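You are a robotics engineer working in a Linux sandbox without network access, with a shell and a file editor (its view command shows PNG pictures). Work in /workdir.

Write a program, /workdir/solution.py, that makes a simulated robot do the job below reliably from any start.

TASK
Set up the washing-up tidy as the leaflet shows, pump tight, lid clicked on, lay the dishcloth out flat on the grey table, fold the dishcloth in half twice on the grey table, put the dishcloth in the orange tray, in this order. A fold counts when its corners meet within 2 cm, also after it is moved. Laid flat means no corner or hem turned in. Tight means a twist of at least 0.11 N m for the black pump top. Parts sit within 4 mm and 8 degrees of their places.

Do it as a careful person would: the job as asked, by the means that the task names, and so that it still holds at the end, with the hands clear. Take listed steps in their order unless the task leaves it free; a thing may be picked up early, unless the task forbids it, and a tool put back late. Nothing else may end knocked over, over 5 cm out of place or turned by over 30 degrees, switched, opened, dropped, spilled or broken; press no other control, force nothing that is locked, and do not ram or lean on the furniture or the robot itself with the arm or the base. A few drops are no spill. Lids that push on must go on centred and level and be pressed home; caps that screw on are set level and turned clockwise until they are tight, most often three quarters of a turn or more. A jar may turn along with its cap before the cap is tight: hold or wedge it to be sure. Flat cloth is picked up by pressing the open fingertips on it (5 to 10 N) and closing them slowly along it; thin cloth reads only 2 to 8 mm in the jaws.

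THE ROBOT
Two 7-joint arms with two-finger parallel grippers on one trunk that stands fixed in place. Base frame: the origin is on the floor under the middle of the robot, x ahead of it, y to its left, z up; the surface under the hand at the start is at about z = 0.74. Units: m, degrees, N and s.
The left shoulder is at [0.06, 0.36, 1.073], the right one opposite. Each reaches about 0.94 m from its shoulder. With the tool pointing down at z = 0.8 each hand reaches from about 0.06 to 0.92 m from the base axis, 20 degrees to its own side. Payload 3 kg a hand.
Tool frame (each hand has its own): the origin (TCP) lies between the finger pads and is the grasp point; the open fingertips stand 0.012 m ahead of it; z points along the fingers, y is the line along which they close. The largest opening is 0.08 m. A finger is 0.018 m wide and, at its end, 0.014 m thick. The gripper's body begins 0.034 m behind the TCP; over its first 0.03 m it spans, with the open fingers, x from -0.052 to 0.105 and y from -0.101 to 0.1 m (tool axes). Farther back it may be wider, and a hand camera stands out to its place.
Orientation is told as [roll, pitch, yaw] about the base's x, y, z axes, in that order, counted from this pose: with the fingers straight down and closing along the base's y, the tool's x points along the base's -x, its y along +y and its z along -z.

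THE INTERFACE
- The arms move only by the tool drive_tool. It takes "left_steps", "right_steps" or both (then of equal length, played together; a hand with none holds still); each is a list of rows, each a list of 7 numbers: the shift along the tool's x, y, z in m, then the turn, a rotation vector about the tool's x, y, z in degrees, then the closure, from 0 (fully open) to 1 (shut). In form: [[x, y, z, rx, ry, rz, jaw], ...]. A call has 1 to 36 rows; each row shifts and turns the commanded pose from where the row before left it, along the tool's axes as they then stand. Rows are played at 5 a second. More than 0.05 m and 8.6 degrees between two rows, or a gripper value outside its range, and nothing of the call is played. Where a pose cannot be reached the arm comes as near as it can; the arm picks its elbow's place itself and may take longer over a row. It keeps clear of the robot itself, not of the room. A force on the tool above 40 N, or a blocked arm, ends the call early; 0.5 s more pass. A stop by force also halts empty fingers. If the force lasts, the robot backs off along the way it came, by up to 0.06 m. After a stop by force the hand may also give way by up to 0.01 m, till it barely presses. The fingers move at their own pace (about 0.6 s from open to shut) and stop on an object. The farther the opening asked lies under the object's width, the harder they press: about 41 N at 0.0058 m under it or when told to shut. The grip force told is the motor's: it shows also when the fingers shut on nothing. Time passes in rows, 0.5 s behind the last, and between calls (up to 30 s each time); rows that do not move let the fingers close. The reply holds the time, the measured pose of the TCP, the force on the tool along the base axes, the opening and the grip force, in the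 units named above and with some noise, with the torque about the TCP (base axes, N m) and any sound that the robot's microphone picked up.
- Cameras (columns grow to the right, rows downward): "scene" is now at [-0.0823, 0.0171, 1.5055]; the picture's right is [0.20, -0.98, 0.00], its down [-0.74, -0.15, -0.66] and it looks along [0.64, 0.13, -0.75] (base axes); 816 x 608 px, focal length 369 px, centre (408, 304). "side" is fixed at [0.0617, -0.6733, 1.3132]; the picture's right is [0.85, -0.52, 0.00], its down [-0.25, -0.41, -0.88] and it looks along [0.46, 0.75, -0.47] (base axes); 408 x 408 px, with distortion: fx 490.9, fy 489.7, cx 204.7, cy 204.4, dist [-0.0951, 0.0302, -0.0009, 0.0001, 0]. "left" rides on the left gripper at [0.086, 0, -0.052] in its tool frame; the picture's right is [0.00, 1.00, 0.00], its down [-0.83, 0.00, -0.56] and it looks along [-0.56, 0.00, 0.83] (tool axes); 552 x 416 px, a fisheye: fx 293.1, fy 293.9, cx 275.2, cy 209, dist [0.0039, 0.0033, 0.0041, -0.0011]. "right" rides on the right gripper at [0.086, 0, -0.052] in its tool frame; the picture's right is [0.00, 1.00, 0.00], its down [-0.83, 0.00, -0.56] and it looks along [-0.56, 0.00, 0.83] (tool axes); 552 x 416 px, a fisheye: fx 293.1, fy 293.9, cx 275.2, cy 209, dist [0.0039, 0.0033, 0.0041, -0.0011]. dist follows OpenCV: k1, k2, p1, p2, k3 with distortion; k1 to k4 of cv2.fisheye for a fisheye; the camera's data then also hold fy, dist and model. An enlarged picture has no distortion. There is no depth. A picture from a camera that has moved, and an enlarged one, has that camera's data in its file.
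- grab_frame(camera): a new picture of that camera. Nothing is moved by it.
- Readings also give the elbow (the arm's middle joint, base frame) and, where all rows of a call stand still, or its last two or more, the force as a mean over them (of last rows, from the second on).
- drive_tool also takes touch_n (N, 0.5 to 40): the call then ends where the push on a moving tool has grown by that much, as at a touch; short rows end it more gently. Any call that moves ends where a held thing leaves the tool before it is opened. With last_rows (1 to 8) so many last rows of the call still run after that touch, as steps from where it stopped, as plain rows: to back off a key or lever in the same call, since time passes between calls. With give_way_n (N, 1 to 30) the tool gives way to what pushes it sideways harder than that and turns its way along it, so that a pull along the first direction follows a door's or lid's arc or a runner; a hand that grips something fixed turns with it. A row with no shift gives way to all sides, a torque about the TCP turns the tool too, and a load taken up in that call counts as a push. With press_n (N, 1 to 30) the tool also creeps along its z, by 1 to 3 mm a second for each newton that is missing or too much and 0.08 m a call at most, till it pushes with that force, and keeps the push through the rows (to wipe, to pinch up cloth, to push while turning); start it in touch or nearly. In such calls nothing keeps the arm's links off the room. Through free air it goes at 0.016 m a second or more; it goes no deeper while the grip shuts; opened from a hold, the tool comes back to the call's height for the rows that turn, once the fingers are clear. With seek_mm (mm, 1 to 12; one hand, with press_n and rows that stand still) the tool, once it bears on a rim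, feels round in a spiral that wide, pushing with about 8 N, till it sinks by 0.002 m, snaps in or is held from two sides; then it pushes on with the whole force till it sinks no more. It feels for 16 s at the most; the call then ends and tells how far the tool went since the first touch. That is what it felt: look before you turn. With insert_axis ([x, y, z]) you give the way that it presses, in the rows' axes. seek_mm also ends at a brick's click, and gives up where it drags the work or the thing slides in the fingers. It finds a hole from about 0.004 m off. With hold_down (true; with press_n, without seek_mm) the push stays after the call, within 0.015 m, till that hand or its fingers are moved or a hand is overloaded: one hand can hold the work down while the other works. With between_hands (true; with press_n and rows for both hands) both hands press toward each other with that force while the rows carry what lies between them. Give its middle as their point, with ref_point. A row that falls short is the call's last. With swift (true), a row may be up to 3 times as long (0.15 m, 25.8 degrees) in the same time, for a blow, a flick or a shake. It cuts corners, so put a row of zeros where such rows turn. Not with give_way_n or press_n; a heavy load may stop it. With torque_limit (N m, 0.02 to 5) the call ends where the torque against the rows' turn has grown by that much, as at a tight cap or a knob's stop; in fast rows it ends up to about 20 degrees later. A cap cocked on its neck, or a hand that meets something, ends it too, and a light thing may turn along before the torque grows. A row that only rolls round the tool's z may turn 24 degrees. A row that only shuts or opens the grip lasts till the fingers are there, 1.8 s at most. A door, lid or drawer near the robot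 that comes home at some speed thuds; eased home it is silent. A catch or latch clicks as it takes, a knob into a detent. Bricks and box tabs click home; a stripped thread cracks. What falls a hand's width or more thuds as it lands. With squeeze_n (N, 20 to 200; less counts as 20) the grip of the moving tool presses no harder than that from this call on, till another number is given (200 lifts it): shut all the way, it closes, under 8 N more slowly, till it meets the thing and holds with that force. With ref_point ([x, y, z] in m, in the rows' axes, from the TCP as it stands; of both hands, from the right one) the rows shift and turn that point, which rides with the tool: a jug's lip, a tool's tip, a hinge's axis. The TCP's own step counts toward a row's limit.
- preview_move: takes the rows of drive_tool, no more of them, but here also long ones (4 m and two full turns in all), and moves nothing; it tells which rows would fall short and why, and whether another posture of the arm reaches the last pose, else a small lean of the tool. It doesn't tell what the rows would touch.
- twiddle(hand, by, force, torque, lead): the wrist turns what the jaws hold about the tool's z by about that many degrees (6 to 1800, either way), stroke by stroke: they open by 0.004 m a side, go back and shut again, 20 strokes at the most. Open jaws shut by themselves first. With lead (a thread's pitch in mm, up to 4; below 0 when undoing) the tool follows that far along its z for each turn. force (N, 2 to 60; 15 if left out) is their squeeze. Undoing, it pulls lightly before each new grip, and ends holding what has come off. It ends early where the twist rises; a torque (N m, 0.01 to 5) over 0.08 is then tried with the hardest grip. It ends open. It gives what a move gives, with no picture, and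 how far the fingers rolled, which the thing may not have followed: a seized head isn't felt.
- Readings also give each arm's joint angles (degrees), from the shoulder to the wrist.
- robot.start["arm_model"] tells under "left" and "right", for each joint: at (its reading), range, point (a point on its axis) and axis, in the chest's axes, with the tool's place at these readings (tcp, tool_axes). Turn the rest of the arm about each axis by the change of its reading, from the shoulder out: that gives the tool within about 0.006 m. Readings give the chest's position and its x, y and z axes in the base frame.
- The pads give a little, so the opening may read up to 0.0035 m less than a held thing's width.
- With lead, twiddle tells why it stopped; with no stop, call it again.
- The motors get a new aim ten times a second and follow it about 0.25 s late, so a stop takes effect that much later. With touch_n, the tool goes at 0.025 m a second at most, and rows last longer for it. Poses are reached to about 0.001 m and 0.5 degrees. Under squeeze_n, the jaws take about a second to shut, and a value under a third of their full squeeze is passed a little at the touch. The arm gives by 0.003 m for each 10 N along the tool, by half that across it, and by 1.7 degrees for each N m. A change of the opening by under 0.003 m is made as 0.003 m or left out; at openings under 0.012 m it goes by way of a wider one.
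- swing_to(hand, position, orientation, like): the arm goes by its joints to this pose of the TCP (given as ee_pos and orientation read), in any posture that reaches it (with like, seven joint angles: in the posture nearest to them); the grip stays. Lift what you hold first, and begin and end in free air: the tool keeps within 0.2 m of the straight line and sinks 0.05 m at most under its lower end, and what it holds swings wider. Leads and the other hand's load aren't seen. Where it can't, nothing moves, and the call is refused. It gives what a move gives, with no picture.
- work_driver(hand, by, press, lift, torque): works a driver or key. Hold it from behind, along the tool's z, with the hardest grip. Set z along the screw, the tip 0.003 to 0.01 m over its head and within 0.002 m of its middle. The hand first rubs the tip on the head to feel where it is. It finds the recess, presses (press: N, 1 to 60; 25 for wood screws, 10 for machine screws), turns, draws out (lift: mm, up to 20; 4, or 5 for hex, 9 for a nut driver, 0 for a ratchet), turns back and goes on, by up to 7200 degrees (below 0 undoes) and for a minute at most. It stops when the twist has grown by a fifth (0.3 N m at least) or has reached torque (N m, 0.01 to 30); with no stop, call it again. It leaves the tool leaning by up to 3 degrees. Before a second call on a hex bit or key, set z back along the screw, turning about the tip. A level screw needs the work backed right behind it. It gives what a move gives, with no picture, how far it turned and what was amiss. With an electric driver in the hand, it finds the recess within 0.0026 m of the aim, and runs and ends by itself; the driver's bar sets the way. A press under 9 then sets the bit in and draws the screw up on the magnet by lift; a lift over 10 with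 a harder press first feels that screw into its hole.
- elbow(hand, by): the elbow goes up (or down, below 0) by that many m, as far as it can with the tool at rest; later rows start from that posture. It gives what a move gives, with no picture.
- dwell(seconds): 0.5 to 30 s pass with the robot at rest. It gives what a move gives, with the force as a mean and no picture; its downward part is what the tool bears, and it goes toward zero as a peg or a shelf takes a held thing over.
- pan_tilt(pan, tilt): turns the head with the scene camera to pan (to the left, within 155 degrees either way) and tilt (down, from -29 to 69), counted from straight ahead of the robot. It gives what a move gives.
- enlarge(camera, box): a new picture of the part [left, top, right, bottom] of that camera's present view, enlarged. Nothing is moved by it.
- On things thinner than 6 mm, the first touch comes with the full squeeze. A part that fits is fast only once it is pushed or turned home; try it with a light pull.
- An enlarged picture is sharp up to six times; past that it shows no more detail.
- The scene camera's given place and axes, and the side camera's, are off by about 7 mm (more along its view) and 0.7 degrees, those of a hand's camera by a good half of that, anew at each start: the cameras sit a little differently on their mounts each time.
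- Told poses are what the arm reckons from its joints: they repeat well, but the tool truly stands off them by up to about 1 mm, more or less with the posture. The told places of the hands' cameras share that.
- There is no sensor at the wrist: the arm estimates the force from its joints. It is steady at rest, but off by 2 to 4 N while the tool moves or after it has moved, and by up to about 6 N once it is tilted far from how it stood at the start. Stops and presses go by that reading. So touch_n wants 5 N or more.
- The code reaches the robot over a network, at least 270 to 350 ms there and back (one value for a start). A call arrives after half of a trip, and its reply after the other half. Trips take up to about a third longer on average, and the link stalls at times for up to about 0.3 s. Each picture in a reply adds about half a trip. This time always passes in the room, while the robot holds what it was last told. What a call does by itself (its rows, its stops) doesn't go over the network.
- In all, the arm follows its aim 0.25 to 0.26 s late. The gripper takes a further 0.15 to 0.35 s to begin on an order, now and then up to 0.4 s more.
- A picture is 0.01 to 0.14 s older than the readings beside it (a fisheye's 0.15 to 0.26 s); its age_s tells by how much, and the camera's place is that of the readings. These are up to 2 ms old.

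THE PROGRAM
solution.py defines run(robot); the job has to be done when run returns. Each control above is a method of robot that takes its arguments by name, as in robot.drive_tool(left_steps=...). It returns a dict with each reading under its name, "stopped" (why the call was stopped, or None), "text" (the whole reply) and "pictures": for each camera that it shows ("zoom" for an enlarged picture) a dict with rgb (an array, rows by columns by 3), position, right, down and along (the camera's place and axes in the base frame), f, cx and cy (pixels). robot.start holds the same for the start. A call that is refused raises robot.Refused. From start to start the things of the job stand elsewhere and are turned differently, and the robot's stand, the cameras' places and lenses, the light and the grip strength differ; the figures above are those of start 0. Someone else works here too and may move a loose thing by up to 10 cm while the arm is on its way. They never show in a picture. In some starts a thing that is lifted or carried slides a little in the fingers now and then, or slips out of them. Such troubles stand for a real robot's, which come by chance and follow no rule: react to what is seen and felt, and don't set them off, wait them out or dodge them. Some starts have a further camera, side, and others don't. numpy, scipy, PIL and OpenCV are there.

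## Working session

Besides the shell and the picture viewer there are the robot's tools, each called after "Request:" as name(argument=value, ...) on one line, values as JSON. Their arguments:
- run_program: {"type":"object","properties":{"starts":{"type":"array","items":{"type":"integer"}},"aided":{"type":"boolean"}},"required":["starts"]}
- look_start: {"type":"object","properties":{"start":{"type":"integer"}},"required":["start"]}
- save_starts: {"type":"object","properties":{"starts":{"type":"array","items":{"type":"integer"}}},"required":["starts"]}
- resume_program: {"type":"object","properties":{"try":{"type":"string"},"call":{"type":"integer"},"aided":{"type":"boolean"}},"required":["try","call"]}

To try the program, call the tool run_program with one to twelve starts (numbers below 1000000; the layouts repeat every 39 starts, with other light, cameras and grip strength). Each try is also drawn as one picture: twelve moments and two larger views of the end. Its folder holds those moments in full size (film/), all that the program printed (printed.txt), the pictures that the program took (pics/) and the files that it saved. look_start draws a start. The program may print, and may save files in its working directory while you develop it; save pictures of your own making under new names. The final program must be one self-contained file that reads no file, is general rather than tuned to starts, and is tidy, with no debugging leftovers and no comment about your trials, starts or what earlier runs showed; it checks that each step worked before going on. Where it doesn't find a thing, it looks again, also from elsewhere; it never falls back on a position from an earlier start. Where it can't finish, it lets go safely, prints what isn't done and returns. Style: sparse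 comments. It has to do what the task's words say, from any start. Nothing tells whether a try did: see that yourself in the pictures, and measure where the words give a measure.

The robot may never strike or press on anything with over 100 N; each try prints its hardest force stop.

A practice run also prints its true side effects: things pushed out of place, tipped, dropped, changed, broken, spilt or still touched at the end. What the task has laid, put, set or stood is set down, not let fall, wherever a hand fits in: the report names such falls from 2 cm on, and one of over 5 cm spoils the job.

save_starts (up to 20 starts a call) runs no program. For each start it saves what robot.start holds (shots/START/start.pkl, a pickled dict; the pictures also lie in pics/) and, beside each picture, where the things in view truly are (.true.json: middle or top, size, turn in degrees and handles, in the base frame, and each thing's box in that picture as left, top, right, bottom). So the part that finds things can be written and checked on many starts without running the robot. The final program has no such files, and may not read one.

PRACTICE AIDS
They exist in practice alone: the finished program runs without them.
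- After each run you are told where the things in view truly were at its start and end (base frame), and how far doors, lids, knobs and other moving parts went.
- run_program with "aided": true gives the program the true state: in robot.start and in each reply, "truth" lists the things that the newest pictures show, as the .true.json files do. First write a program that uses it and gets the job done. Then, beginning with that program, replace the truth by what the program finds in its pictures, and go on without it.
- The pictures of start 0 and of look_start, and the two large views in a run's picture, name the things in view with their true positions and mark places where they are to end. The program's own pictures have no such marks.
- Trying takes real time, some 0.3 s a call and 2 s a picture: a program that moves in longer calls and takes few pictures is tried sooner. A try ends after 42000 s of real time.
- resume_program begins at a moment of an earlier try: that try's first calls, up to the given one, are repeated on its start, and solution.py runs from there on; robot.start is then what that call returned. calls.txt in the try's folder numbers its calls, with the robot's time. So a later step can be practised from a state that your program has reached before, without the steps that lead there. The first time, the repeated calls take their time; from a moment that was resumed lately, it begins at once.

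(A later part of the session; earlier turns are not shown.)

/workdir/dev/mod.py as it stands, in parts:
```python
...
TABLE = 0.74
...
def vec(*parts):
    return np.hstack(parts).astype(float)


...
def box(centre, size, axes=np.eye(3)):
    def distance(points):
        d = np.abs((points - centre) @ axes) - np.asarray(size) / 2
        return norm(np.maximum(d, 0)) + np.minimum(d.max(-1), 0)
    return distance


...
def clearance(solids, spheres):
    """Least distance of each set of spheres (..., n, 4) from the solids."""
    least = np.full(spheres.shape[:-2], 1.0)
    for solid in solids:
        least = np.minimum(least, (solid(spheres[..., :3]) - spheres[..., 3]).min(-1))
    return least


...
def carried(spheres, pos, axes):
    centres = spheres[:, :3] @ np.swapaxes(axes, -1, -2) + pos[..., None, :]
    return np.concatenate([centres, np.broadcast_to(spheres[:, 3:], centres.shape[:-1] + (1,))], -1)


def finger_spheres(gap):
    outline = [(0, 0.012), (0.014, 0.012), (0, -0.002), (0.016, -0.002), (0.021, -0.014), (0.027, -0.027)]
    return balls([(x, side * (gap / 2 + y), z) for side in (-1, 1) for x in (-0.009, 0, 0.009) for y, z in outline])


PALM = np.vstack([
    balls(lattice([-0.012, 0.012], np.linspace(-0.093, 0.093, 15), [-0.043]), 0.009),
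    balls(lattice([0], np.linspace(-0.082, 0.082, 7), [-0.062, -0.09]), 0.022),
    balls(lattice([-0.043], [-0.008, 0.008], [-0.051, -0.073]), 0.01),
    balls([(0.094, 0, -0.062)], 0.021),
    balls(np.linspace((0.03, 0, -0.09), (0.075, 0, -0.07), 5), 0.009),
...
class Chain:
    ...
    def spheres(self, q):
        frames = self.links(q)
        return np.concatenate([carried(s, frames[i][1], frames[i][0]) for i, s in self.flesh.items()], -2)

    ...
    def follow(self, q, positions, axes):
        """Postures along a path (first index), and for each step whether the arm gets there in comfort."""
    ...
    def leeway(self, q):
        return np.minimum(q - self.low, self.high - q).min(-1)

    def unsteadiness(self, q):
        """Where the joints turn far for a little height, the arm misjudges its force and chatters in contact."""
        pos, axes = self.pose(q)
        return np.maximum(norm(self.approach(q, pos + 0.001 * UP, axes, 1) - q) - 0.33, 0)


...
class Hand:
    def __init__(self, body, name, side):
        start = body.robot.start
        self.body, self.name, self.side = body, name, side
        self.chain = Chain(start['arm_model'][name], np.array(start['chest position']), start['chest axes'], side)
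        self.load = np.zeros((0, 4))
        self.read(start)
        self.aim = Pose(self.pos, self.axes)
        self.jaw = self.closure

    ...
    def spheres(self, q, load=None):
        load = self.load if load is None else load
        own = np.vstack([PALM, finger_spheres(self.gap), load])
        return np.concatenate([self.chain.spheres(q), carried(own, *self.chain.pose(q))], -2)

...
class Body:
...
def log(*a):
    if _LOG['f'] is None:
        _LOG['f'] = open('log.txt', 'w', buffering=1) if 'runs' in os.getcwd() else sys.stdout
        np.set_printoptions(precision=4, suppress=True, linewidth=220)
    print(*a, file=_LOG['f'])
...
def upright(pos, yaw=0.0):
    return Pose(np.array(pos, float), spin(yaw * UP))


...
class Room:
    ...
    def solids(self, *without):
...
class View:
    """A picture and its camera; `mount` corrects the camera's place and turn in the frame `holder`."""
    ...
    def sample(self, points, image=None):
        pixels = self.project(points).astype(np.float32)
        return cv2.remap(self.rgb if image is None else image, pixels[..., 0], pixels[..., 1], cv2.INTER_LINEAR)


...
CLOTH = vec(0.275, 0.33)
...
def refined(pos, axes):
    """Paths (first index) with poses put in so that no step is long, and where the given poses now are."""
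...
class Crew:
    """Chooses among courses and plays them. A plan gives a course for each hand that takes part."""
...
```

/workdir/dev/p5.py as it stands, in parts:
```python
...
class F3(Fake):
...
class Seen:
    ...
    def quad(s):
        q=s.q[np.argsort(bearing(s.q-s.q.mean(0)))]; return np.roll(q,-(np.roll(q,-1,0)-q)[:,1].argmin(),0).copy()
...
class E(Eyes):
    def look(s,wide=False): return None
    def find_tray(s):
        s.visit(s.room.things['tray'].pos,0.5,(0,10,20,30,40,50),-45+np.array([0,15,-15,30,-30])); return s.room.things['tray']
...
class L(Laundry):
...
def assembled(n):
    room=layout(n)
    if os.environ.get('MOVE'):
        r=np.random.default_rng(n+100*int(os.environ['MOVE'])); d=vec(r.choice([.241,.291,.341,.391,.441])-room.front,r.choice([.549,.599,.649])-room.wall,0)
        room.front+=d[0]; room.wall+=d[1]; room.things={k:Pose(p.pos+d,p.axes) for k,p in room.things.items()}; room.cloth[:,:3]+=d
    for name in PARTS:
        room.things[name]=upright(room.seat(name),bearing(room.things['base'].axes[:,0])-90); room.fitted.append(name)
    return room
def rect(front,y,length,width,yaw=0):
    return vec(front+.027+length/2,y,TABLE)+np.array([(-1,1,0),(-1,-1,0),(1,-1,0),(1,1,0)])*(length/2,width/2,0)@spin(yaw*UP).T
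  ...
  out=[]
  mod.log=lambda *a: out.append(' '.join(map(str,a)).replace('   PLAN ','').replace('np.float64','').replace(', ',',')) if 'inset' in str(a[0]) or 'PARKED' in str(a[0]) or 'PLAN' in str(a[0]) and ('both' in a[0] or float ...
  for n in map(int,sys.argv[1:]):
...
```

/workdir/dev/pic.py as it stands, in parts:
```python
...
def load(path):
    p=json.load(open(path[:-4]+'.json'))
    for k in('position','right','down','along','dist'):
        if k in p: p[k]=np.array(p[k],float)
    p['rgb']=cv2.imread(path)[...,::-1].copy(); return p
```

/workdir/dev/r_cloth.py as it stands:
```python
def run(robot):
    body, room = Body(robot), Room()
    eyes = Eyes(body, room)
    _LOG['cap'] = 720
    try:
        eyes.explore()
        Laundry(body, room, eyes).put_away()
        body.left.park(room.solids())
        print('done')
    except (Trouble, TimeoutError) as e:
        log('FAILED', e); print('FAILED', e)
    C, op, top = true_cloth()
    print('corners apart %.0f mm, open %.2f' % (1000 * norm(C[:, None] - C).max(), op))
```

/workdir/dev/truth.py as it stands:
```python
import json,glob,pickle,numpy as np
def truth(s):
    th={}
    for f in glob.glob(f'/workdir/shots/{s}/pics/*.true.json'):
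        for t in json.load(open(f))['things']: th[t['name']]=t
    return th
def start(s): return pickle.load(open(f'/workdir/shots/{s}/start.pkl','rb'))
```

```bash
cd /workdir/dev; cat > q2.py <<'E'
from p5 import *
mod.trace=lambda *a:None
_rank=Crew.rank
def rank(self,hand,courses,without,from_here=False):
    ranked,costs=_rank(self,hand,courses,without,from_here)
    for i in np.argsort(costs)[:int(os.environ.get('K',2))]:
        c=ranked[i]; s=c.station
        poses=[(s.above,s.axes)]+c.steps
        pos,axes,given=refined(*(np.array([[p[k]] for p in poses]) for k in range(2)))
        q,fine=hand.chain.follow(s.q[None],pos,axes); q,pos,axes=q[:,0],pos[:,0],axes[:,0]
        level,*solids=self.room.solids('cloth',*without); table=box(vec(self.room.front+0.5,0,TABLE-0.1),(1,2,0.2))
        fingers=np.array([carried(finger_spheres(st.gap),pos[k],axes[k]) for st,k in zip(c.steps,given[1:])])
        f=lambda sp,S:'%.0f(s%d@%d)'%min((1000*clearance([x],sp).min(),n,clearance([x],sp).argmin()) for n,x in enumerate(S))
        print('    ',hand.name,'cost %.1f own %.1f st %.1f'%(costs[i],c.cost,s.cost),c.tag if len(str(c.tag))<40 else '', 'bad',np.flatnonzero(~fine[:,0])[:4],'of',len(q),'leeway %.0f j%d'%(hand.chain.leeway(q).min(),1+np.minimum(q-hand.chain.low,hand.chain.high-q).min(0).argmin()),
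              'q6 %.0f'%np.abs(q[:,5]).min(),'uns %.2f'%hand.chain.unsteadiness(q).max(),'arm',f(hand.chain.spheres(q),solids+[table]),'palm',f(carried(PALM,pos,axes),solids+[table]),'fing',f(fingers,solids))
    return ranked,costs
Crew.rank=rank
n=int(sys.argv[1]); f=F3(n); body=Body(f); room=assembled(n); eyes=E(body,room); job=L(body,room,eyes)
print(room.front,room.wall,job.lane,room.things['tray'].pos)
job.home=eyes.find_tray(); parked=upright((min(job.front+0.55,0.94),room.wall-0.789,TABLE),90)
def T(label,fn,*a):
    print('--',label)
    try: return fn(*a)
    except Trouble as e: print('!!!',e)
T('tray',job.move_tray,parked); room.things['tray']=parked
length,width=CLOTH[::-1]
eyes.q=rect(room.front,job.lane,length,width,3); job.centre=job.middle
T('turn',job.turn_over,job.look()); quad=eyes.q=rect(room.front,job.lane,length,width)
T('smooth',job.smooth,job.look().quad(),(2,1),(3,0))
for k in range(2):
    eyes.q=quad; T('fold',job.fold,quad); quad=eyes.q; near,far=quad[:2],quad[:1:-1]; quad=np.roll(np.vstack([(near+far)/2,quad[2:]]),1,0)
eyes.q=quad; T('stow',job.stow,quad)
E
python3 q2.py 20 2>&1 | sed 's/np.float64//g' | cut -c1-200
```

```text
0.19100000000000006 0.549 -0.025 [ 0.385 -0.181  0.74 ]
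-- tray
!!! neither hand can do that
-- turn
TURN OVER [0.    0.275] 0.33
   offer off [33.  47.4] y -9 true - seen [[-211.0, -104.0, -740.0], [-225.0, 171.0, -740.0]]
SLIDE [ 0.383 -0.025] [ 0.34  -0.025] -3
     left cost 0.6 own 0.0 st 0.4 (-180, (0.066)) bad [] of 8 leeway 25 j4 q6 9 uns 0.00 arm 108(s21@3) palm 47(s21@2) fing 73(s3@4)
     left cost 0.7 own 0.0 st 0.4 (150, (0.072)) bad [] of 8 leeway 25 j4 q6 9 uns 0.00 arm 108(s21@3) palm 47(s21@2) fing 72(s3@4)
     right cost 2.3 own 0.0 st 0.6 (0, (0.066)) bad [] of 8 leeway 19 j4 q6 5 uns 0.00 arm 108(s21@5) palm 47(s21@2) fing 73(s3@4)
     right cost 2.5 own 0.0 st 0.7 (30, (0.072)) bad [] of 8 leeway 18 j4 q6 5 uns 0.00 arm 108(s21@5) palm 47(s21@2) fing 70(s3@4)
   PLAN left 0.6 (-180, (0.066))
   offer off [ 0. -0.] y 0 true - seen [[-178.0, -112.0, -740.0], [-178.0, 162.0, -740.0]]
     left cost 45.0 own 1.3 st 1.8 (-90, (25, 14), 25) bad [] of 32 leeway 18 j4 q6 36 uns 0.00 arm 22(s0@17) palm -14(s5@29) fing -0(s3@2)
     left cost 45.4 own 1.7 st 2.2 (-90, (25, 25), 25) bad [] of 32 leeway 18 j4 q6 36 uns 0.00 arm 22(s0@17) palm -15(s5@29) fing -0(s3@2)
     right cost 46.8 own 1.3 st 2.7 (90, (-25, -14), 25) bad [] of 32 leeway 9 j4 q6 33 uns 0.06 arm 76(s5@29) palm 3(s3@3) fing -0(s3@2)
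     right cost 47.2 own 1.7 st 3.1 (90, (-25, -25), 25) bad [] of 32 leeway 9 j4 q6 33 uns 0.06 arm 64(s5@29) palm 3(s3@3) fing -0(s3@2)
   PLAN both 134.8 (-90, (25, 14), 25) (90, (-25, -14), 25) apart -0.096
     left cost 45.2 own 1.3 st 1.8 (-90, (25, 14), 25) bad [] of 32 leeway 17 j4 q6 36 uns 0.00 arm 17(s0@17) palm -14(s5@29) fing -0(s3@2)
     left cost 45.5 own 1.7 st 2.2 (-90, (25, 25), 25) bad [] of 32 leeway 17 j4 q6 36 uns 0.00 arm 17(s0@17) palm -15(s5@29) fing -0(s3@2)
     right cost 47.1 own 1.3 st 2.9 (90, (-25, -14), 25) bad [] of 32 leeway 8 j4 q6 33 uns 0.07 arm 79(s5@29) palm 3(s3@3) fing -0(s3@2)
     right cost 47.5 own 1.7 st 3.3 (90, (-25, -25), 25) bad [] of 32 leeway 8 j4 q6 33 uns 0.07 arm 66(s5@29) palm 3(s3@3) fing -0(s3@2)
   PLAN both 135.3 (-90, (25, 14), 25) (90, (-25, -14), 25) apart -0.106
     left cost 45.3 own 1.3 st 1.8 (-90, (25, 14), 25) bad [] of 32 leeway 15 j4 q6 35 uns 0.00 arm 12(s0@17) palm -14(s5@29) fing -0(s3@2)
     left cost 45.6 own 1.7 st 2.2 (-90, (25, 25), 25) bad [] of 32 leeway 15 j4 q6 35 uns 0.00 arm 12(s0@17) palm -15(s5@29) fing -0(s3@2)
     right cost 47.4 own 1.3 st 3.1 (90, (-25, -14), 25) bad [] of 32 leeway 7 j4 q6 33 uns 0.09 arm 83(s5@29) palm 1(s20@28) fing -0(s3@2)
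     right cost 47.8 own 1.7 st 3.5 (90, (-25, -25), 25) bad [] of 32 leeway 7 j4 q6 33 uns 0.09 arm 69(s5@29) palm 3(s3@3) fing -0(s3@2)
   PLAN both 135.7 (-90, (25, 14), 25) (90, (-25, -14), 25) apart -0.092
!!! the hands cannot reach the hem together
-- smooth
SMOOTH
     left cost 0.2 own 0.0 st 0.2 120 bad [] of 18 leeway 39 j4 q6 17 uns 0.00 arm 101(s4@16) palm 33(s20@5) fing 62(s3@10)
     left cost 0.2 own 0.0 st 0.2 -150 bad [] of 18 leeway 39 j4 q6 17 uns 0.00 arm 101(s4@16) palm 31(s20@5) fing 57(s20@4)
     right cost 3.6 own 0.0 st 0.8 -30 bad [] of 18 leeway 3 j4 q6 7 uns 1.62 arm 34(s4@13) palm 25(s20@5) fing 57(s20@4)
     right cost 3.6 own 0.0 st 0.8 0 bad [] of 18 leeway 3 j4 q6 7 uns 1.62 arm 34(s4@13) palm 25(s20@5) fing 57(s20@4)
   PLAN left 0.2 120
     left cost 2.7 own 0.0 st 0.6 -180 bad [] of 18 leeway 9 j4 q6 13 uns 0.99 arm 14(s4@13) palm 25(s5@5) fing 62(s3@10)
     left cost 2.7 own 0.0 st 0.6 -150 bad [] of 18 leeway 9 j4 q6 13 uns 0.99 arm 14(s4@13) palm 30(s5@5) fing 60(s3@10)
     right cost 0.2 own 0.0 st 0.2 -60 bad [] of 18 leeway 31 j4 q6 13 uns 0.00 arm 108(s21@16) palm 36(s19@8) fing 62(s3@10)
     right cost 0.2 own 0.0 st 0.2 -90 bad [] of 18 leeway 31 j4 q6 13 uns 0.00 arm 108(s21@16) palm 34(s19@9) fing 67(s3@10)
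   PLAN right 0.2 -60
-- fold
FOLD
   offer off [40. 40.] y 0 true - seen [[-218.0, -113.0, -740.0], [-218.0, 162.0, -740.0]]
SLIDE [ 0.383 -0.025] [ 0.34  -0.025] 0
     left cost 0.5 own 0.0 st 0.3 (-180, (0.068)) bad [] of 8 leeway 26 j4 q6 9 uns 0.00 arm 108(s21@5) palm 47(s21@2) fing 72(s3@4)
     left cost 0.6 own 0.0 st 0.3 (-150, (0.074)) bad [] of 8 leeway 25 j4 q6 9 uns 0.00 arm 108(s21@5) palm 47(s21@2) fing 69(s3@4)
     right cost 2.6 own 0.0 st 0.7 (0, (0.068)) bad [] of 8 leeway 18 j4 q6 5 uns 0.00 arm 108(s21@5) palm 47(s21@2) fing 72(s3@4)
     right cost 2.7 own 0.0 st 0.6 (-30, (0.074)) bad [] of 8 leeway 17 j4 q6 5 uns 0.00 arm 108(s21@5) palm 47(s21@2) fing 69(s3@4)
   PLAN left 0.5 (-180, (0.068))
   offer off [0. 0.] y 0 true - seen [[-178.0, -113.0, -740.0], [-178.0, 162.0, -740.0]]
     left cost 46.5 own 0.0 st 3.1 (-90, (0, 0), 25) bad [] of 25 leeway 6 j4 q6 13 uns 0.40 arm 88(s0@13) palm 12(s3@3) fing 3(s3@1)
     left cost 46.8 own 2.5 st 3.5 (-90, (17, 6), 25) bad [] of 25 leeway 13 j4 q6 28 uns 0.06 arm 90(s5@22) palm 6(s3@3) fing 1(s3@1)
     right cost 49.1 own 2.5 st 5.0 (90, (-17, -6), 25) bad [] of 25 leeway 5 j4 q6 27 uns 0.18 arm 92(s3@3) palm 6(s3@3) fing 1(s3@1)
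     right cost 49.2 own 3.8 st 5.2 (90, (-25, -14), 25) bad [] of 25 leeway 9 j4 q6 33 uns 0.06 arm 86(s3@3) palm 3(s3@3) fing -0(s3@2)
   PLAN both 99.2 (-90, (0, -11), 25) (90, (-17, -6), 12) apart 0.006
     left cost 46.8 own 0.0 st 3.3 (-90, (0, 0), 25) bad [] of 25 leeway 5 j4 q6 13 uns 0.43 arm 84(s0@13) palm 12(s3@3) fing 3(s3@1)
     left cost 47.1 own 2.5 st 3.7 (-90, (17, 6), 25) bad [] of 25 leeway 12 j4 q6 28 uns 0.08 arm 90(s5@22) palm 6(s3@3) fing 1(s3@1)
     right cost 49.4 own 2.5 st 5.2 (90, (-17, -6), 25) bad [] of 25 leeway 4 j4 q6 27 uns 0.20 arm 92(s3@3) palm 6(s3@3) fing 1(s3@1)
     right cost 49.5 own 3.8 st 5.4 (90, (-25, -14), 25) bad [] of 25 leeway 8 j4 q6 33 uns 0.07 arm 86(s3@3) palm 3(s3@3) fing -0(s3@2)
   PLAN both 98.9 (-90, (0, -11), 25) (90, (-17, -6), 12) apart 0.015
     left cost 47.1 own 0.0 st 3.4 (-90, (0, 0), 25) bad [] of 25 leeway 4 j4 q6 12 uns 0.46 arm 80(s0@13) palm 12(s3@3) fing 3(s3@1)
     left cost 47.4 own 0.4 st 3.8 (-90, (0, -11), 25) bad [] of 25 leeway 4 j4 q6 12 uns 0.46 arm 80(s0@13) palm 12(s3@3) fing 3(s3@1)
     right cost 49.9 own 3.8 st 5.6 (90, (-25, -14), 25) bad [] of 25 leeway 7 j4 q6 33 uns 0.09 arm 86(s3@3) palm 3(s3@3) fing -0(s3@2)
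     right cost 50.2 own 4.2 st 5.9 (90, (-25, -25), 25) bad [] of 25 leeway 7 j4 q6 33 uns 0.09 arm 86(s3@3) palm 3(s3@3) fing -0(s3@2)
   PLAN both 99.7 (-90, (0, -11), 25) (90, (-25, -14), 12) apart 0.014
!!! the hands cannot reach the hem together
-- fold
FOLD
   offer off [330. 165.] y 138 true - seen [[-508.0, -113.0, -740.0], [-343.0, -113.0, -740.0]]
SLIDE [ 0.426 -0.025] [ 0.313 -0.025] 90
     left cost 0.3 own 0.0 st 0.3 (120, (0.0)) bad [] of 14 leeway 30 j4 q6 14 uns 0.03 arm 105(s4@11) palm 47(s21@2) fing 112(s3@4)
     left cost 0.3 own 0.0 st 0.3 (150, (0.0)) bad [] of 14 leeway 30 j4 q6 14 uns 0.03 arm 105(s4@11) palm 47(s21@2) fing 130(s3@4)
     right cost 1.1 own 0.0 st 0.5 (-90, (0.0)) bad [] of 14 leeway 22 j4 q6 8 uns 0.06 arm 108(s21@11) palm 47(s21@2) fing 108(s3@4)
     right cost 1.1 own 0.0 st 0.5 (-60, (0.0)) bad [] of 14 leeway 22 j4 q6 8 uns 0.06 arm 108(s21@11) palm 47(s21@2) fing 112(s3@4)
   PLAN left 0.3 (120, (0.0))
   offer off [ 0. -0.] y 0 true - seen [[-178.0, -58.0, -740.0], [-178.0, 107.0, -740.0]]
     left cost 44.8 own 0.0 st 2.0 (-90, (0, 0), 25) bad [] of 22 leeway 12 j4 q6 14 uns 0.32 arm 98(s3@3) palm 12(s3@3) fing 3(s3@1)
     left cost 45.1 own 1.3 st 2.2 (-90, (9, -2), 25) bad [] of 22 leeway 16 j4 q6 23 uns 0.09 arm 97(s3@3) palm 9(s3@3) fing 1(s3@1)
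     right cost 46.7 own 0.0 st 3.2 (90, (0, 0), 25) bad [] of 22 leeway 5 j4 q6 11 uns 0.54 arm 98(s3@3) palm 12(s3@3) fing 3(s3@1)
     right cost 47.1 own 0.4 st 3.5 (90, (0, 11), 25) bad [] of 22 leeway 5 j4 q6 11 uns 0.54 arm 98(s3@3) palm 12(s3@3) fing 3(s3@1)
   PLAN both 96.9 (-90, (-9, -9), 25) (90, (0, 11), 25) apart 0.008
     left cost 45.1 own 0.0 st 2.1 (-90, (0, 0), 25) bad [] of 22 leeway 11 j4 q6 13 uns 0.34 arm 98(s3@3) palm 12(s3@3) fing 3(s3@1)
     left cost 45.3 own 1.3 st 2.3 (-90, (9, -2), 25) bad [] of 22 leeway 14 j4 q6 23 uns 0.11 arm 97(s3@3) palm 9(s3@3) fing 1(s3@1)
     right cost 47.0 own 0.0 st 3.3 (90, (0, 0), 25) bad [] of 22 leeway 4 j4 q6 11 uns 0.58 arm 98(s3@3) palm 12(s3@3) fing 3(s3@1)
     right cost 47.3 own 0.4 st 3.7 (90, (0, 11), 25) bad [] of 22 leeway 4 j4 q6 11 uns 0.58 arm 98(s3@3) palm 12(s3@3) fing 3(s3@1)
   PLAN both 96.6 (-90, (-9, -9), 25) (90, (0, 11), 25) apart 0.022
     left cost 45.3 own 0.0 st 2.3 (-90, (0, 0), 25) bad [] of 22 leeway 10 j4 q6 13 uns 0.37 arm 98(s3@3) palm 12(s3@3) fing 3(s3@1)
     left cost 45.7 own 1.3 st 2.5 (-90, (9, -2), 25) bad [] of 22 leeway 13 j4 q6 22 uns 0.12 arm 97(s3@3) palm 9(s3@3) fing 1(s3@1)
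     right cost 47.2 own 0.0 st 3.5 (90, (0, 0), 25) bad [] of 22 leeway 3 j4 q6 10 uns 0.62 arm 98(s3@3) palm 12(s3@3) fing 3(s3@1)
     right cost 47.6 own 0.4 st 3.9 (90, (0, 11), 25) bad [] of 22 leeway 3 j4 q6 10 uns 0.62 arm 98(s3@3) palm 12(s3@3) fing 3(s3@1)
   PLAN both 96.7 (-90, (0, -11), 0) (90, (0, 0), 25) apart 0.021
!!! the hands cannot reach the hem together
-- stow
STOW
   offer off [283.] y 52 true - seen [[-453.0, -57.0, -740.0]]
SLIDE [ 0.384 -0.025] [0.275 0.006] 130
     left cost 1.6 own 0.0 st 0.5 (150, (0.0)) bad [] of 17 leeway 21 j4 q6 7 uns 0.00 arm 108(s21@11) palm 47(s21@2) fing 107(s3@4)
     left cost 1.7 own 0.0 st 0.6 (120, (0.0)) bad [] of 17 leeway 21 j4 q6 7 uns 0.00 arm 108(s21@11) palm 47(s21@2) fing 99(s3@4)
     right cost 2.0 own 0.0 st 0.8 (-60, (0.0)) bad [] of 17 leeway 23 j4 q6 8 uns 0.11 arm 104(s4@1) palm 47(s21@2) fing 99(s3@4)
     right cost 2.0 own 0.0 st 0.8 (-30, (0.0)) bad [] of 17 leeway 23 j4 q6 8 uns 0.11 arm 104(s4@1) palm 47(s21@2) fing 107(s3@4)
   PLAN left 1.6 (150, (0.0))
   offer off [0.] y -0 true - seen [[-170.0, -5.0, -740.0]]
     right cost 44.7 own 1.6 st 2.1  bad [12 13] of 14 leeway -3 j4 q6 13 uns 0.39 arm 38(s2@11) palm 17(s2@0) fing 90(s3@5)
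     right cost 45.3 own 0.8 st 1.3  bad [12 13] of 14 leeway -8 j4 q6 7 uns 1.10 arm 41(s2@8) palm 42(s2@2) fing 93(s3@5)
!!! neither hand can do that
```

```bash
cd /workdir/dev; cat > q3.py <<'E'
from fake import *
import json,glob
from PIL import Image
def V(p):
    d=json.load(open(p+'.json')); d['rgb']=np.array(Image.open(p+'.png').convert('RGB')); return View(d)
def prof(v,z,y0,y1,lo=0.08,hi=0.26):
    xs=np.arange(lo,hi,0.0005); P=np.stack(np.meshgrid(xs,np.linspace(y0,y1,40),[z],indexing='ij'),-1)[:,:,0]
    L=np.median(np.log(v.sample(P).mean(-1)+4),1); d=ndimage.gaussian_filter1d(L,1.5,order=1)
    pk=np.flatnonzero((np.abs(d)==ndimage.maximum_filter1d(np.abs(d),9))&(np.abs(d)>0.02))
    return [(round(xs[k],4),round(float(d[k]),2)) for k in pk]
for p in ['/workdir/runs/057_start20/pics/003_zoom','/workdir/runs/057_start20/pics/000_scene','/workdir/runs/057_start20/pics/000_left','/workdir/runs/057_start20/pics/000_right']:
    v=V(p); print(p[-9:],v.pos.round(3))
    for z in (0.74,0.72,0.70): print('   ',z,str(prof(v,z,0.0,0.2) if 'right' not in p else prof(v,z,-0.2,0.1)).replace('np.float64',''))
print(start(20)['arm_model']['left']['range'], np.round(start(20)['arm_model']['left']['point'],3))
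E
python3 q3.py
```

```text
/003_zoom [0.479 0.299 1.24 ]
    0.74 [((0.169), -0.21), ((0.1965), 0.42)]
    0.72 [((0.1565), -0.22), ((0.185), 0.4)]
    0.7 [((0.144), -0.21), ((0.174), 0.4)]
000_scene [-0.09   0.012  1.495]
    0.74 [((0.1765), 0.03), ((0.1935), 0.06), ((0.202), 0.11)]
    0.72 [((0.1835), 0.03), ((0.201), 0.06), ((0.21), 0.11)]
    0.7 [((0.1905), 0.03), ((0.209), 0.06), ((0.2175), 0.1)]
/000_left [0.452 0.406 1.038]
    0.74 []
    0.72 []
    0.7 []
000_right [ 0.495 -0.026  1.066]
    0.74 []
    0.72 []
    0.7 []
[[-164.0, 164.0], [-99.0, 99.0], [-164.0, 164.0], [6.0, 174.0], [-164.0, 164.0], [-33.0, 179.0], [-209.0, 119.0]] [[0.06  0.36  0.   ]
 [0.06  0.36  0.   ]
 [0.034 0.357 0.315]
 [0.115 0.365 0.322]
 [0.45  0.398 0.12 ]
 [0.45  0.398 0.12 ]
 [0.538 0.406 0.013]]
```

View /workdir/runs/057_start20/pics/000_side.png

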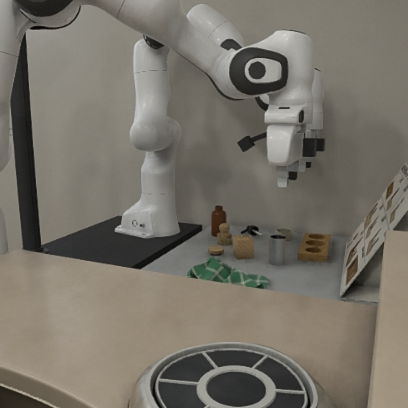

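```bash
cd /workdir; ls -lt dev | awk '{print $9}' | tr '\n' ' '; echo; ls -d /tmp/src* /tmp/*.py 2>/dev/null | tr '\n' ' '; echo; ls runs | cut -c1-3 | uniq -c | awk '{printf "%s:%s ",$2,$1}'; echo; for r in runs/0[0-2]*_start*; do n=$(grep -ac "FOLD" $r/log.txt 2>/dev/null); [ "${n:-0}" != 0 ] && echo -n "$(basename $r | sed s/start//):$(grep -ac SCOOP $r/log.txt) "; done
```

```text
 q3.py q2.py mod.py q1.py s8.py r_slide.py p5.py s7.py res.txt r_pat.py w8.py w7.py w6.py r_roll.py p10.py a.sh r_mix.py w5.py w4.py w3.py w2.py w1.py q17.py q16.py q15.py q14.py f2.py q13.py q12.py q11.py s6.py s2.py s5.py r_scoop.py r_exp.py s4.py f1.py folds.py s3.py z16.py ps.py z11.py ks.py z15.py z14.py inh.py z13.py sh1.py short.py r_res.py fp.py z12.py tw3.py tw2.py p4.py z10.py p9.py z9.py z8.py z7.py q10.py fits.py z6.py z5.py z4.py z3.py z2.py z1.py r_lie.py keep.py mv.py tr.py v __pycache__ y2.py p8.py y1.py b.sh q9.py s1.py q8.py q7.py q6.py q5.py g.sh r_cloth.py devhead.py q4.py h.sh p7.py p6.py told.py e_sheet_old.py c4.py c3.py c1b.py c2.py c1.py v24.py v9.py v23.py q.py v22.py v21.py v20.py v19.py v18.py v17.py obs0.pkl obs1.pkl v16.py v15.py v14.py v13.py v12.py v11.py v10.py p2.py ds.py p3.py p1.py plan_view.py r_asm.py lay3.py v8.py v7.py v6.py mounts.pkl v3.py v5.py seen.pkl v4.py v2.py v1.py vd.py t2.py x.py x2.py t3.py k2.py bx.sh k1.py x1.py x0.py cl4.py cl3.py t1.py surveys.py data.py cl2.py cl1.py cl0.py g1.py lay2.py lay.py exp1.py tw.py asm0.py aided.py rec.py fake.py build.py kin0.py pic.py lg.sh lib0.py truth.py sheet.py 
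/tmp/a.py /tmp/b.py /tmp/before_wrap.py /tmp/c.py /tmp/dbg.py /tmp/final_a.py /tmp/h.py /tmp/src_028 /tmp/src_029 /tmp/src_030 /tmp/src_031 /tmp/src_032 /tmp/src_034 /tmp/src_038 /tmp/src_044 /tmp/src_046 /tmp/src_047 /tmp/src_050 /tmp/src_052 /tmp/src_056 /tmp/t1.py /tmp/t2.py /tmp/t3.py /tmp/tri.py 
002:1 003:1 004:1 005:3 006:12 007:4 008:2 009:4 010:8 011:5 012:1 013:12 014:12 015:12 016:12 017:1 018:1 019:1 020:1 021:1 022:1 023:1 024:1 025:1 026:12 027:12 028:12 029:12 030:12 031:12 032:12 033:12 034:12 035:12 036:1 037:1 038:12 039:1 040:1 041:1 042:1 043:1 044:12 045:12 046:12 047:12 048:12 049:1 050:1 051:12 052:12 053:1 054:12 055:6 056:1 057:10 
013_0:0 028_0:0 028_11:0 028_12:0 028_14:0 028_19:0 028_2:0 028_4:0 028_7:0 028_8:0 029_43:0 029_44:0 029_46:0 029_48:0 029_51:0 029_53:0 029_54:0 029_55:0 029_58:0 
```

```bash
cd /workdir; wc -l dev/x*.py dev/r_exp.py dev/r_scoop.py dev/r_cloth.py; cat dev/x2.py | head -70; for r in runs/00[7-9]_* runs/01[01]_*; do echo "== $(basename $r)"; grep -av "^  #" $r/log.txt 2>/dev/null | grep -aiE "fold|pinch|layer|grip|scoop" | head -5 | cut -c1-170; done | head -90
```

```text
   27 dev/x.py
   58 dev/x0.py
   50 dev/x1.py
  163 dev/x2.py
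   39 dev/r_exp.py
   29 dev/r_scoop.py
   13 dev/r_cloth.py
  379 total
Step = namedtuple('Step', 'pos axes gap')


def refined(pos, axes):
    """Paths (first index along them) with poses put in between so that no step is long."""
    more_pos, more_axes = [pos[0]], [axes[0]]
    for i in range(len(pos) - 1):
        shift, turn = pos[i + 1] - pos[i], spin_of(axes[i + 1] @ np.swapaxes(axes[i], -1, -2))
        count = int(np.ceil(max(norm(shift).max() / 0.04, norm(turn).max() / 10)))
        for share in np.arange(1, count + 1) / max(count, 1):
            more_pos.append(pos[i] + share * shift)
            more_axes.append(spin(share * turn) @ axes[i])
    return np.array(more_pos), np.array(more_axes)


def choose(job, candidates, rise=0.07):
    """candidates: {hand: [(cost, [Step], tag)]}; the cheapest courses that the arms can follow together."""
    solids, plans = job.solids(), []
    for hand, courses in candidates.items():
        options = [(steps[0].pos, steps[0].axes, cost, n) for n, (cost, steps, _) in enumerate(courses)]
        stations = hand.stations(options, solids, courses[0][1][0].gap, rise, alone=True, keep=len(options))
        if not stations: return 99, None
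        pos, axes = (np.array([[step[i] for step in courses[s.tag][1]] for s in stations]).swapaxes(0, 1) for i in range(2))
        pos, axes = np.concatenate([[pos[0] + rise / 2 * UP], pos]), np.concatenate([axes[:1], axes])
        pos, axes = refined(pos, axes)
        q, fine = hand.chain.follow(np.array([s.q for s in stations]), pos, axes)
        hulls = hand.hull(q[np.linspace(0, len(q) - 1, 14).astype(int)])
        room = np.minimum(clearance(solids[1:], hand.chain.spheres(q)) / 2, clearance(solids[1:], carried(PALM, pos, axes))).min(0)
        cost = (np.array([s.cost for s in stations]) + np.maximum(20 - hand.chain.leeway(q).min(0), 0) / 10 + np.maximum(50 - q[..., 3].min(0), 0) / 6
                + 20 * (1 - fine.mean(0)) + 20 * ~fine.all(0) + crowding(room) + 20 * (room < 0.002))
        keep = np.argsort(cost)[:24]
        plans.append(([(stations[i], *courses[stations[i].tag][1:]) for i in keep], cost[keep], hulls[:, keep]))
    if len(plans) == 1:
        return plans[0][1][0], dict(zip(candidates, plans[0][0]))
    (firsts, first_cost, first_hulls), (seconds, second_cost, second_hulls) = plans
    apart = np.array([separation(first_hulls[:, i, None], second_hulls).min(0) for i in range(len(firsts))])
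    cost = first_cost[:, None] + second_cost + crowding(apart / 2) + 40 * (apart < 0.004)
    i, j = np.unravel_index(cost.argmin(), cost.shape)
    log('   apart %.3f' % apart[i, j])
    return cost[i, j], dict(zip(candidates, (firsts[i], seconds[j])))


def arrive(job, plan):
    job.body.play({h: [(h.aim.pos, h.aim.axes, 1 - steps[0].gap / OPEN)] for h, (_, steps, _) in plan.items()})
    middle = np.mean([station.pos for station, *_ in plan.values()], 0)
    for n, hand in enumerate(sorted(plan, key=lambda h: h.side)):
        if n == 0: job.park(hand.other)
        station = plan[hand][0]
        aside = station.above + 0.04 * unit(at_height(station.pos - middle, 0)) + 0.02 * UP
        q = hand.chain.approach(station.q, aside, station.axes, 5)
        if len(plan) == 2 and norm(hand.chain.pose(q)[0] - aside) < 0.001 and q[3] > 30:
            station = station._replace(above=aside, q=q)
        hand.swing([station], job.solids())
    job.duet({h: [(s.above, s.axes), (s.pos, s.axes)] for h, (s, *_) in plan.items()}, step=0.025)


def perform(job, plan, first, last, step=0.02, turn=7.0, jaw=0.01, **options):
    paths = {h: [] for h in plan}
    for goals in zip(*(steps[first:last] for _, steps, _ in plan.values())):
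        starts = {h: paths[h][-1] if paths[h] else (*h.aim, h.jaw) for h in plan}
        count = max(max(len(h.path(g.pos, g.axes, step, turn, start=starts[h])), np.ceil(abs(OPEN * (1 - starts[h][2]) - g.gap) / jaw)) for h, g in zip(plan, goals))
        for h, g in zip(plan, goals):
            way = h.path(g.pos, g.axes, step, turn, count, starts[h])
            paths[h] += [(p, a, j) for (p, a, _), j in zip(way, np.linspace(starts[h][2], 1 - g.gap / OPEN, len(way) + 1)[1:])]
    return job.body.play(paths, **options)


def slide(job, start, end, turn, thick, force=4, gap=0.07):
    plans = []
    for hand in job.hands:
== 007_start11
== 007_start128
== 007_start50
== 007_start89
== 008_start15
== 008_start3
== 009_start0
== 009_start3
== 009_start45
== 009_start47
== 010_start1
== 010_start14
== 010_start15
== 010_start4
== 010_start44
== 010_start54
== 010_start93
== 010_start94
== 011_start132
== 011_start15
== 011_start166
== 011_start54
== 011_start93
```

```bash
cd /workdir; sed -n 70,163p dev/x2.py | cut -c1-220; cat dev/r_exp.py dev/r_slide.py | cut -c1-220
```

```text
    for hand in job.hands:
        courses = [(0, [Step(at_height(start + s * (end - start), TABLE + 0.028), tool_axes(yaw + s * turn), gap) for s in np.linspace(0, 1, 9)], yaw) for yaw in np.arange(-180, 180, 30.0)]
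        plans.append(choose(job, {hand: courses}))
    cost, plan = min(plans, key=lambda p: p[0])
    (hand, (station, steps, yaw)), = plan.items()
    log('   slide', hand.name, yaw, 'cost %.1f' % cost)
    arrive(job, plan)
    job.thick = thick
    job.bear({hand: start}, force)
    job.duet({hand: [(at_height(s.pos, hand.aim.pos[2]), s.axes) for s in steps[1:]]}, step=0.012, turn=6, check=False)
    hand.move(hand.aim.pos + 0.08 * UP, step=0.02)


def scoop_course(tip, inward, overhang, flip, tilt=35, depth=0.018):
    d = heading(inward)
    axes = tilted(inward, flip, tilt)
    sine, cosine = np.sin(np.radians(tilt)), np.cos(np.radians(tilt))
    lower = lambda s, h, gap: Step(at_height(tip, TABLE + h) + s * d - 0.012 * axes[:, 2] + gap / 2 * (cosine * d + sine * UP), axes, gap)
    under, sunk, rest = depth * sine, min(0.027, 0.078 * sine - 0.014), overhang + 0.004 - depth
    top = (overhang + 0.004 - rest * sine, 0.004 + rest * cosine)
    return [lower(-0.01, 0.025, 0.078), lower(-0.01, -sunk, 0.078), lower(under, -sunk, 0.078), lower(under, -0.012, 0.078), lower(0.6 * under + 0.4 * top[0], 0.002, 0.078),
            lower(*top, 0.06), lower(*top, 0.014), lower(*top, 0)]


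def tilted(inward, flip, tilt):
    return spin(tilt * np.cross(heading(inward), UP)) @ tool_axes(inward + flip)


def page_course(tip, inward, overhang, goal, length, flip, lean, tilt=35, depth=0.018, end_tilt=35):
    end_height, short = max(0.028, 0.0011 * end_tilt), depth + 0.007 - 0.012 * np.sin(np.radians(end_tilt))
    turned = lambda a: tilted(inward, flip, a)
    steps = scoop_course(tip, inward, overhang, flip, tilt, depth)
    tip, goal = at_height(tip, TABLE), at_height(goal, TABLE); span = norm(goal - tip); way = unit(goal - tip)
    for s, h, a in [(-0.72, 0.5, tilt), (-0.35, 0.75, 22), (0, 0.82, 0), (0.35, 0.72, -0.6 * end_tilt), (0.62, 0.48, -end_tilt)]:
        steps.append(Step(tip + (1 + s) * span / 2 * way + h * length / 2 * UP, turned(a), 0))
    end = goal - short * way + end_height * UP
    steps += [Step(end, turned(-end_tilt), 0), Step(end, turned(-end_tilt), 0.014), Step(end, turned(-end_tilt), 0.022),
              Step(end + 0.04 * way + 0.004 * UP, turned(-0.8 * end_tilt), 0.022), Step(end + 0.045 * way + 0.07 * UP, turned(-0.5 * end_tilt), 0.022)]
    return steps


def carry_course(tip, inward, overhang, goal, direction, flip, tilt=35, depth=0.026, end_tilt=35):
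    """The held corner ends at goal, with the packet along `direction` from it (the same side up)."""
    steps = scoop_course(tip, inward, overhang, flip, tilt, depth)
    d, e, start = heading(inward), heading(direction), steps[-1].pos
    direction = inward + wrap(direction - inward)
    at = lambda s, h, a, gap=0: Step(at_height(goal + s * e, TABLE + h), tilted(direction, flip, a), gap)
    steps += [Step(start + 0.04 * d + 0.08 * UP, steps[0].axes, 0), Step(start + 0.13 * d + 0.22 * UP, tilted(inward, flip, 20), 0),
              at(0.21, 0.25, 20), at(0.2, 0.2, 30), at(0.13, 0.14, end_tilt), at(0.07, 0.085, end_tilt), at(0.024, 0.04, end_tilt),
              at(0.024, 0.04, end_tilt, 0.014), at(0.024, 0.042, end_tilt, 0.026), at(-0.02, 0.055, end_tilt, 0.026), at(-0.02, 0.12, end_tilt, 0.026)]
    return steps


def carry(job, tip, tray, sides):
    """sides: the packet's long and short side as vectors from the tip."""
    diagonal = sides[0] + sides[1]
    courses = []
    for sign in (1, -1):
        turn = bearing(sign * tray.axes[:, 1]) - bearing(sides[0])
        new = spin(turn * UP) @ diagonal
        for flip in (-90, 90):
            courses.append((abs(wrap(turn)) / 90, carry_course(tip, bearing(diagonal), job.room.front - tip[0], tray.pos - new / 2, bearing(new), flip), (round(wrap(turn)), flip)))
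    job.ignored = ('tray',)
    cost, plan = min((choose(job, {h: courses}, 0.03) for h in job.hands), key=lambda p: p[0])
    print('carry cost %.1f' % cost, plan and {h.name: p[2] for h, p in plan.items()})
    if cost > 19: raise Trouble('no plan')
    hand = list(plan)[0]
    arrive(job, plan)
    perform(job, plan, 1, 3, step=0.012, touch_n=10); snap(job, hand, 'under'); state(job, 'under')
    perform(job, plan, 3, 6, step=0.005); snap(job, hand, 'raised'); state(job, 'raised')
    perform(job, plan, 6, 8, step=0.006); job.body.play({h: h.path(count=2) for h in plan}); snap(job, hand, 'shut'); state(job, 'shut')
    print('   gaps', [h.gap for h in plan])
    perform(job, plan, 8, 11, step=0.025); state(job, 'hang'); job.scene('hang')
    perform(job, plan, 11, 15, step=0.015); snap(job, hand, 'end'); state(job, 'end')
    perform(job, plan, 15, 19, step=0.012); snap(job, hand, 'free'); return state(job, 'free')


def page(job, tag, tips, goals, length, leans=(0,), **kw):
    """tips, goals: left first"""
    plans = []
    for hands in ([job.hands] if len(tips) == 2 else [(h,) for h in job.hands]):
        plans.append(choose(job, {h: [(abs(lean) / 15 + (35 - et) / 10, page_course(t, 0, job.room.front - t[0], g, length, flip, lean, end_tilt=et, **kw), (flip, lean, et)) for flip in (-90, 90) for lean in leans for et
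    cost, plan = min(plans, key=lambda p: p[0])
    print(tag, plan and [np.round(p[0].q) for p in plan.values()], 'cost %.1f' % cost, plan and {h.name: p[2] for h, p in plan.items()})
    if cost > 19: raise Trouble('no plan')
    hand = list(plan)[0]
    arrive(job, plan)
    perform(job, plan, 1, 3, step=0.012, touch_n=10); snap(job, hand, 'under'); state(job, 'under')
    perform(job, plan, 3, 6, step=0.005); snap(job, hand, 'raised'); state(job, 'raised')
    perform(job, plan, 6, 8, step=0.006); job.body.play({h: h.path(count=2) for h in plan}); snap(job, hand, 'shut'); state(job, 'shut')
    print('   gaps', [h.gap for h in plan])
    perform(job, plan, 8, 11); snap(job, hand, 'top'); state(job, 'top')
    perform(job, plan, 11, 14, step=0.015); snap(job, hand, 'end'); state(job, 'end')
    perform(job, plan, 14, 18, step=0.012); snap(job, hand, 'free'); return state(job, 'free')
def restore(robot, src, n):
    resumed(robot)
    K = []
    with open('/workdir/runs/%s/sights.pkl' % src, 'rb') as f:
        with suppress(EOFError):
            while True: K.append(pickle.load(f))
    K = [k for k in K if k['n'] <= n]
    body, room = Body(robot), Room()
    eyes = Eyes(body, room); k = K[-1]
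    eyes.mount, eyes.grey, room.things, (room.front, room.wall), room.fitted = k['mount'], k['grey'], {a: Pose(*b) for a, b in k['things'].items()}, k['edges'], k['fitted']
    return body, room, eyes
SHOTS = []
def peek(body, hand, text):
    r = body.call('grab_frame', camera='scene'); C = true_cloth()[0]
    im = np.asarray(body.call('grab_frame', camera=hand.name)['pictures'][hand.name]['rgb'], np.uint8)[150:400, 130:420, ::-1].copy()
    cv2.putText(im, text, (5, 20), 0, 0.6, (0, 255, 255), 2); SHOTS.append(im)
    ims = SHOTS + [0 * im] * (-len(SHOTS) % 6); cv2.imwrite('/tmp/peek.png', np.vstack([np.hstack(ims[i:i + 6]) for i in range(0, len(ims), 6)]))
    print(text, 'gap %.1f' % (1000 * hand.gap), np.round(1000 * (hand.pos - TABLE * UP)), ' '.join('(%.0f %.0f %.0f)' % tuple(1000 * c) for c in C - TABLE * UP))
_perform = Crew.perform
def perform(self, plan, first, last=None, **options):
    hand = list(plan)[-1]; last = last or len(plan[hand].steps); stopped = False
    cuts = [first] + [c for c in CUTS if first < c < last] + [last]
    for a, b in zip(cuts, cuts[1:]):
        stopped = stopped or _perform(self, plan, a, b, **options)
        if b in CUTS: peek(self.body, hand, str(b))
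    return stopped
Crew.perform = perform
def run(robot):
    src, n, overhang, inset, *cuts = open('/workdir/dev/res.txt').read().split(); CUTS[:] = map(int, cuts)
    body, room, eyes = restore(robot, src, int(n))
    body.call('grab_frame', camera='scene'); C = true_cloth()[0]
    room.cloth = balls(C.mean(0), 0.02)
    w = Laundry(body, room, eyes); room.things['tray'] = upright((min(room.front + 0.55, 0.94), room.wall - 0.789, TABLE), 90)
    quad = w.look().quad(); quad[:2, 0] = quad[:1:-1, 0] - 0.3315
    w.overhang = float(overhang) / 1000; w.half_span = lambda hem: hem / 2 - float(inset) / 1000
    if overhang != '19': quad[:2, 0] -= 0.002
    w.fold(quad)
    w.look(); C = true_cloth()[0]; print('end', np.round(1000 * (C - TABLE * UP)).tolist())
CUTS = []
def run(robot):
    resumed(robot)
    body, room = Body(robot), Room()
    eyes = Eyes(body, room)
    room.front, room.wall = 0.341, 0.549
    room.things = {'base': upright((0.71, 0.291, TABLE), 88), 'block': upright((0.527, 0.359, TABLE), -111), 'tray': upright((0.891, -0.24, TABLE), 90)}
    for name in PARTS: room.things[name] = upright(room.seat(name)); room.fitted.append(name)
    room.cloth = balls((0.53, -0.02, TABLE), 0.02)
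    w = Laundry(body, room, eyes); w.home = upright((0.551, -0.172, TABLE), -82)
    for k in range(3):
        quad = w.offer(w.look().quad(), 2, w.lane, w.overhang); seen = w.look(); print('offered', sides_of(seen.quad()).round(3), round(seen.share, 2))
        if k < 2: w.pull_in(seen); seen = w.look(); print('pulled in', sides_of(seen.quad()).round(3), round(seen.share, 2))
    for step in (w.fold, w.fold):
        quad = np.roll(w.check_shape(w.insist(step, quad)), 1, 0)
    C, op, top = true_cloth(); print('corners apart %.0f mm, open %.2f' % (1000 * norm(C[:, None] - C).max(), op))
```

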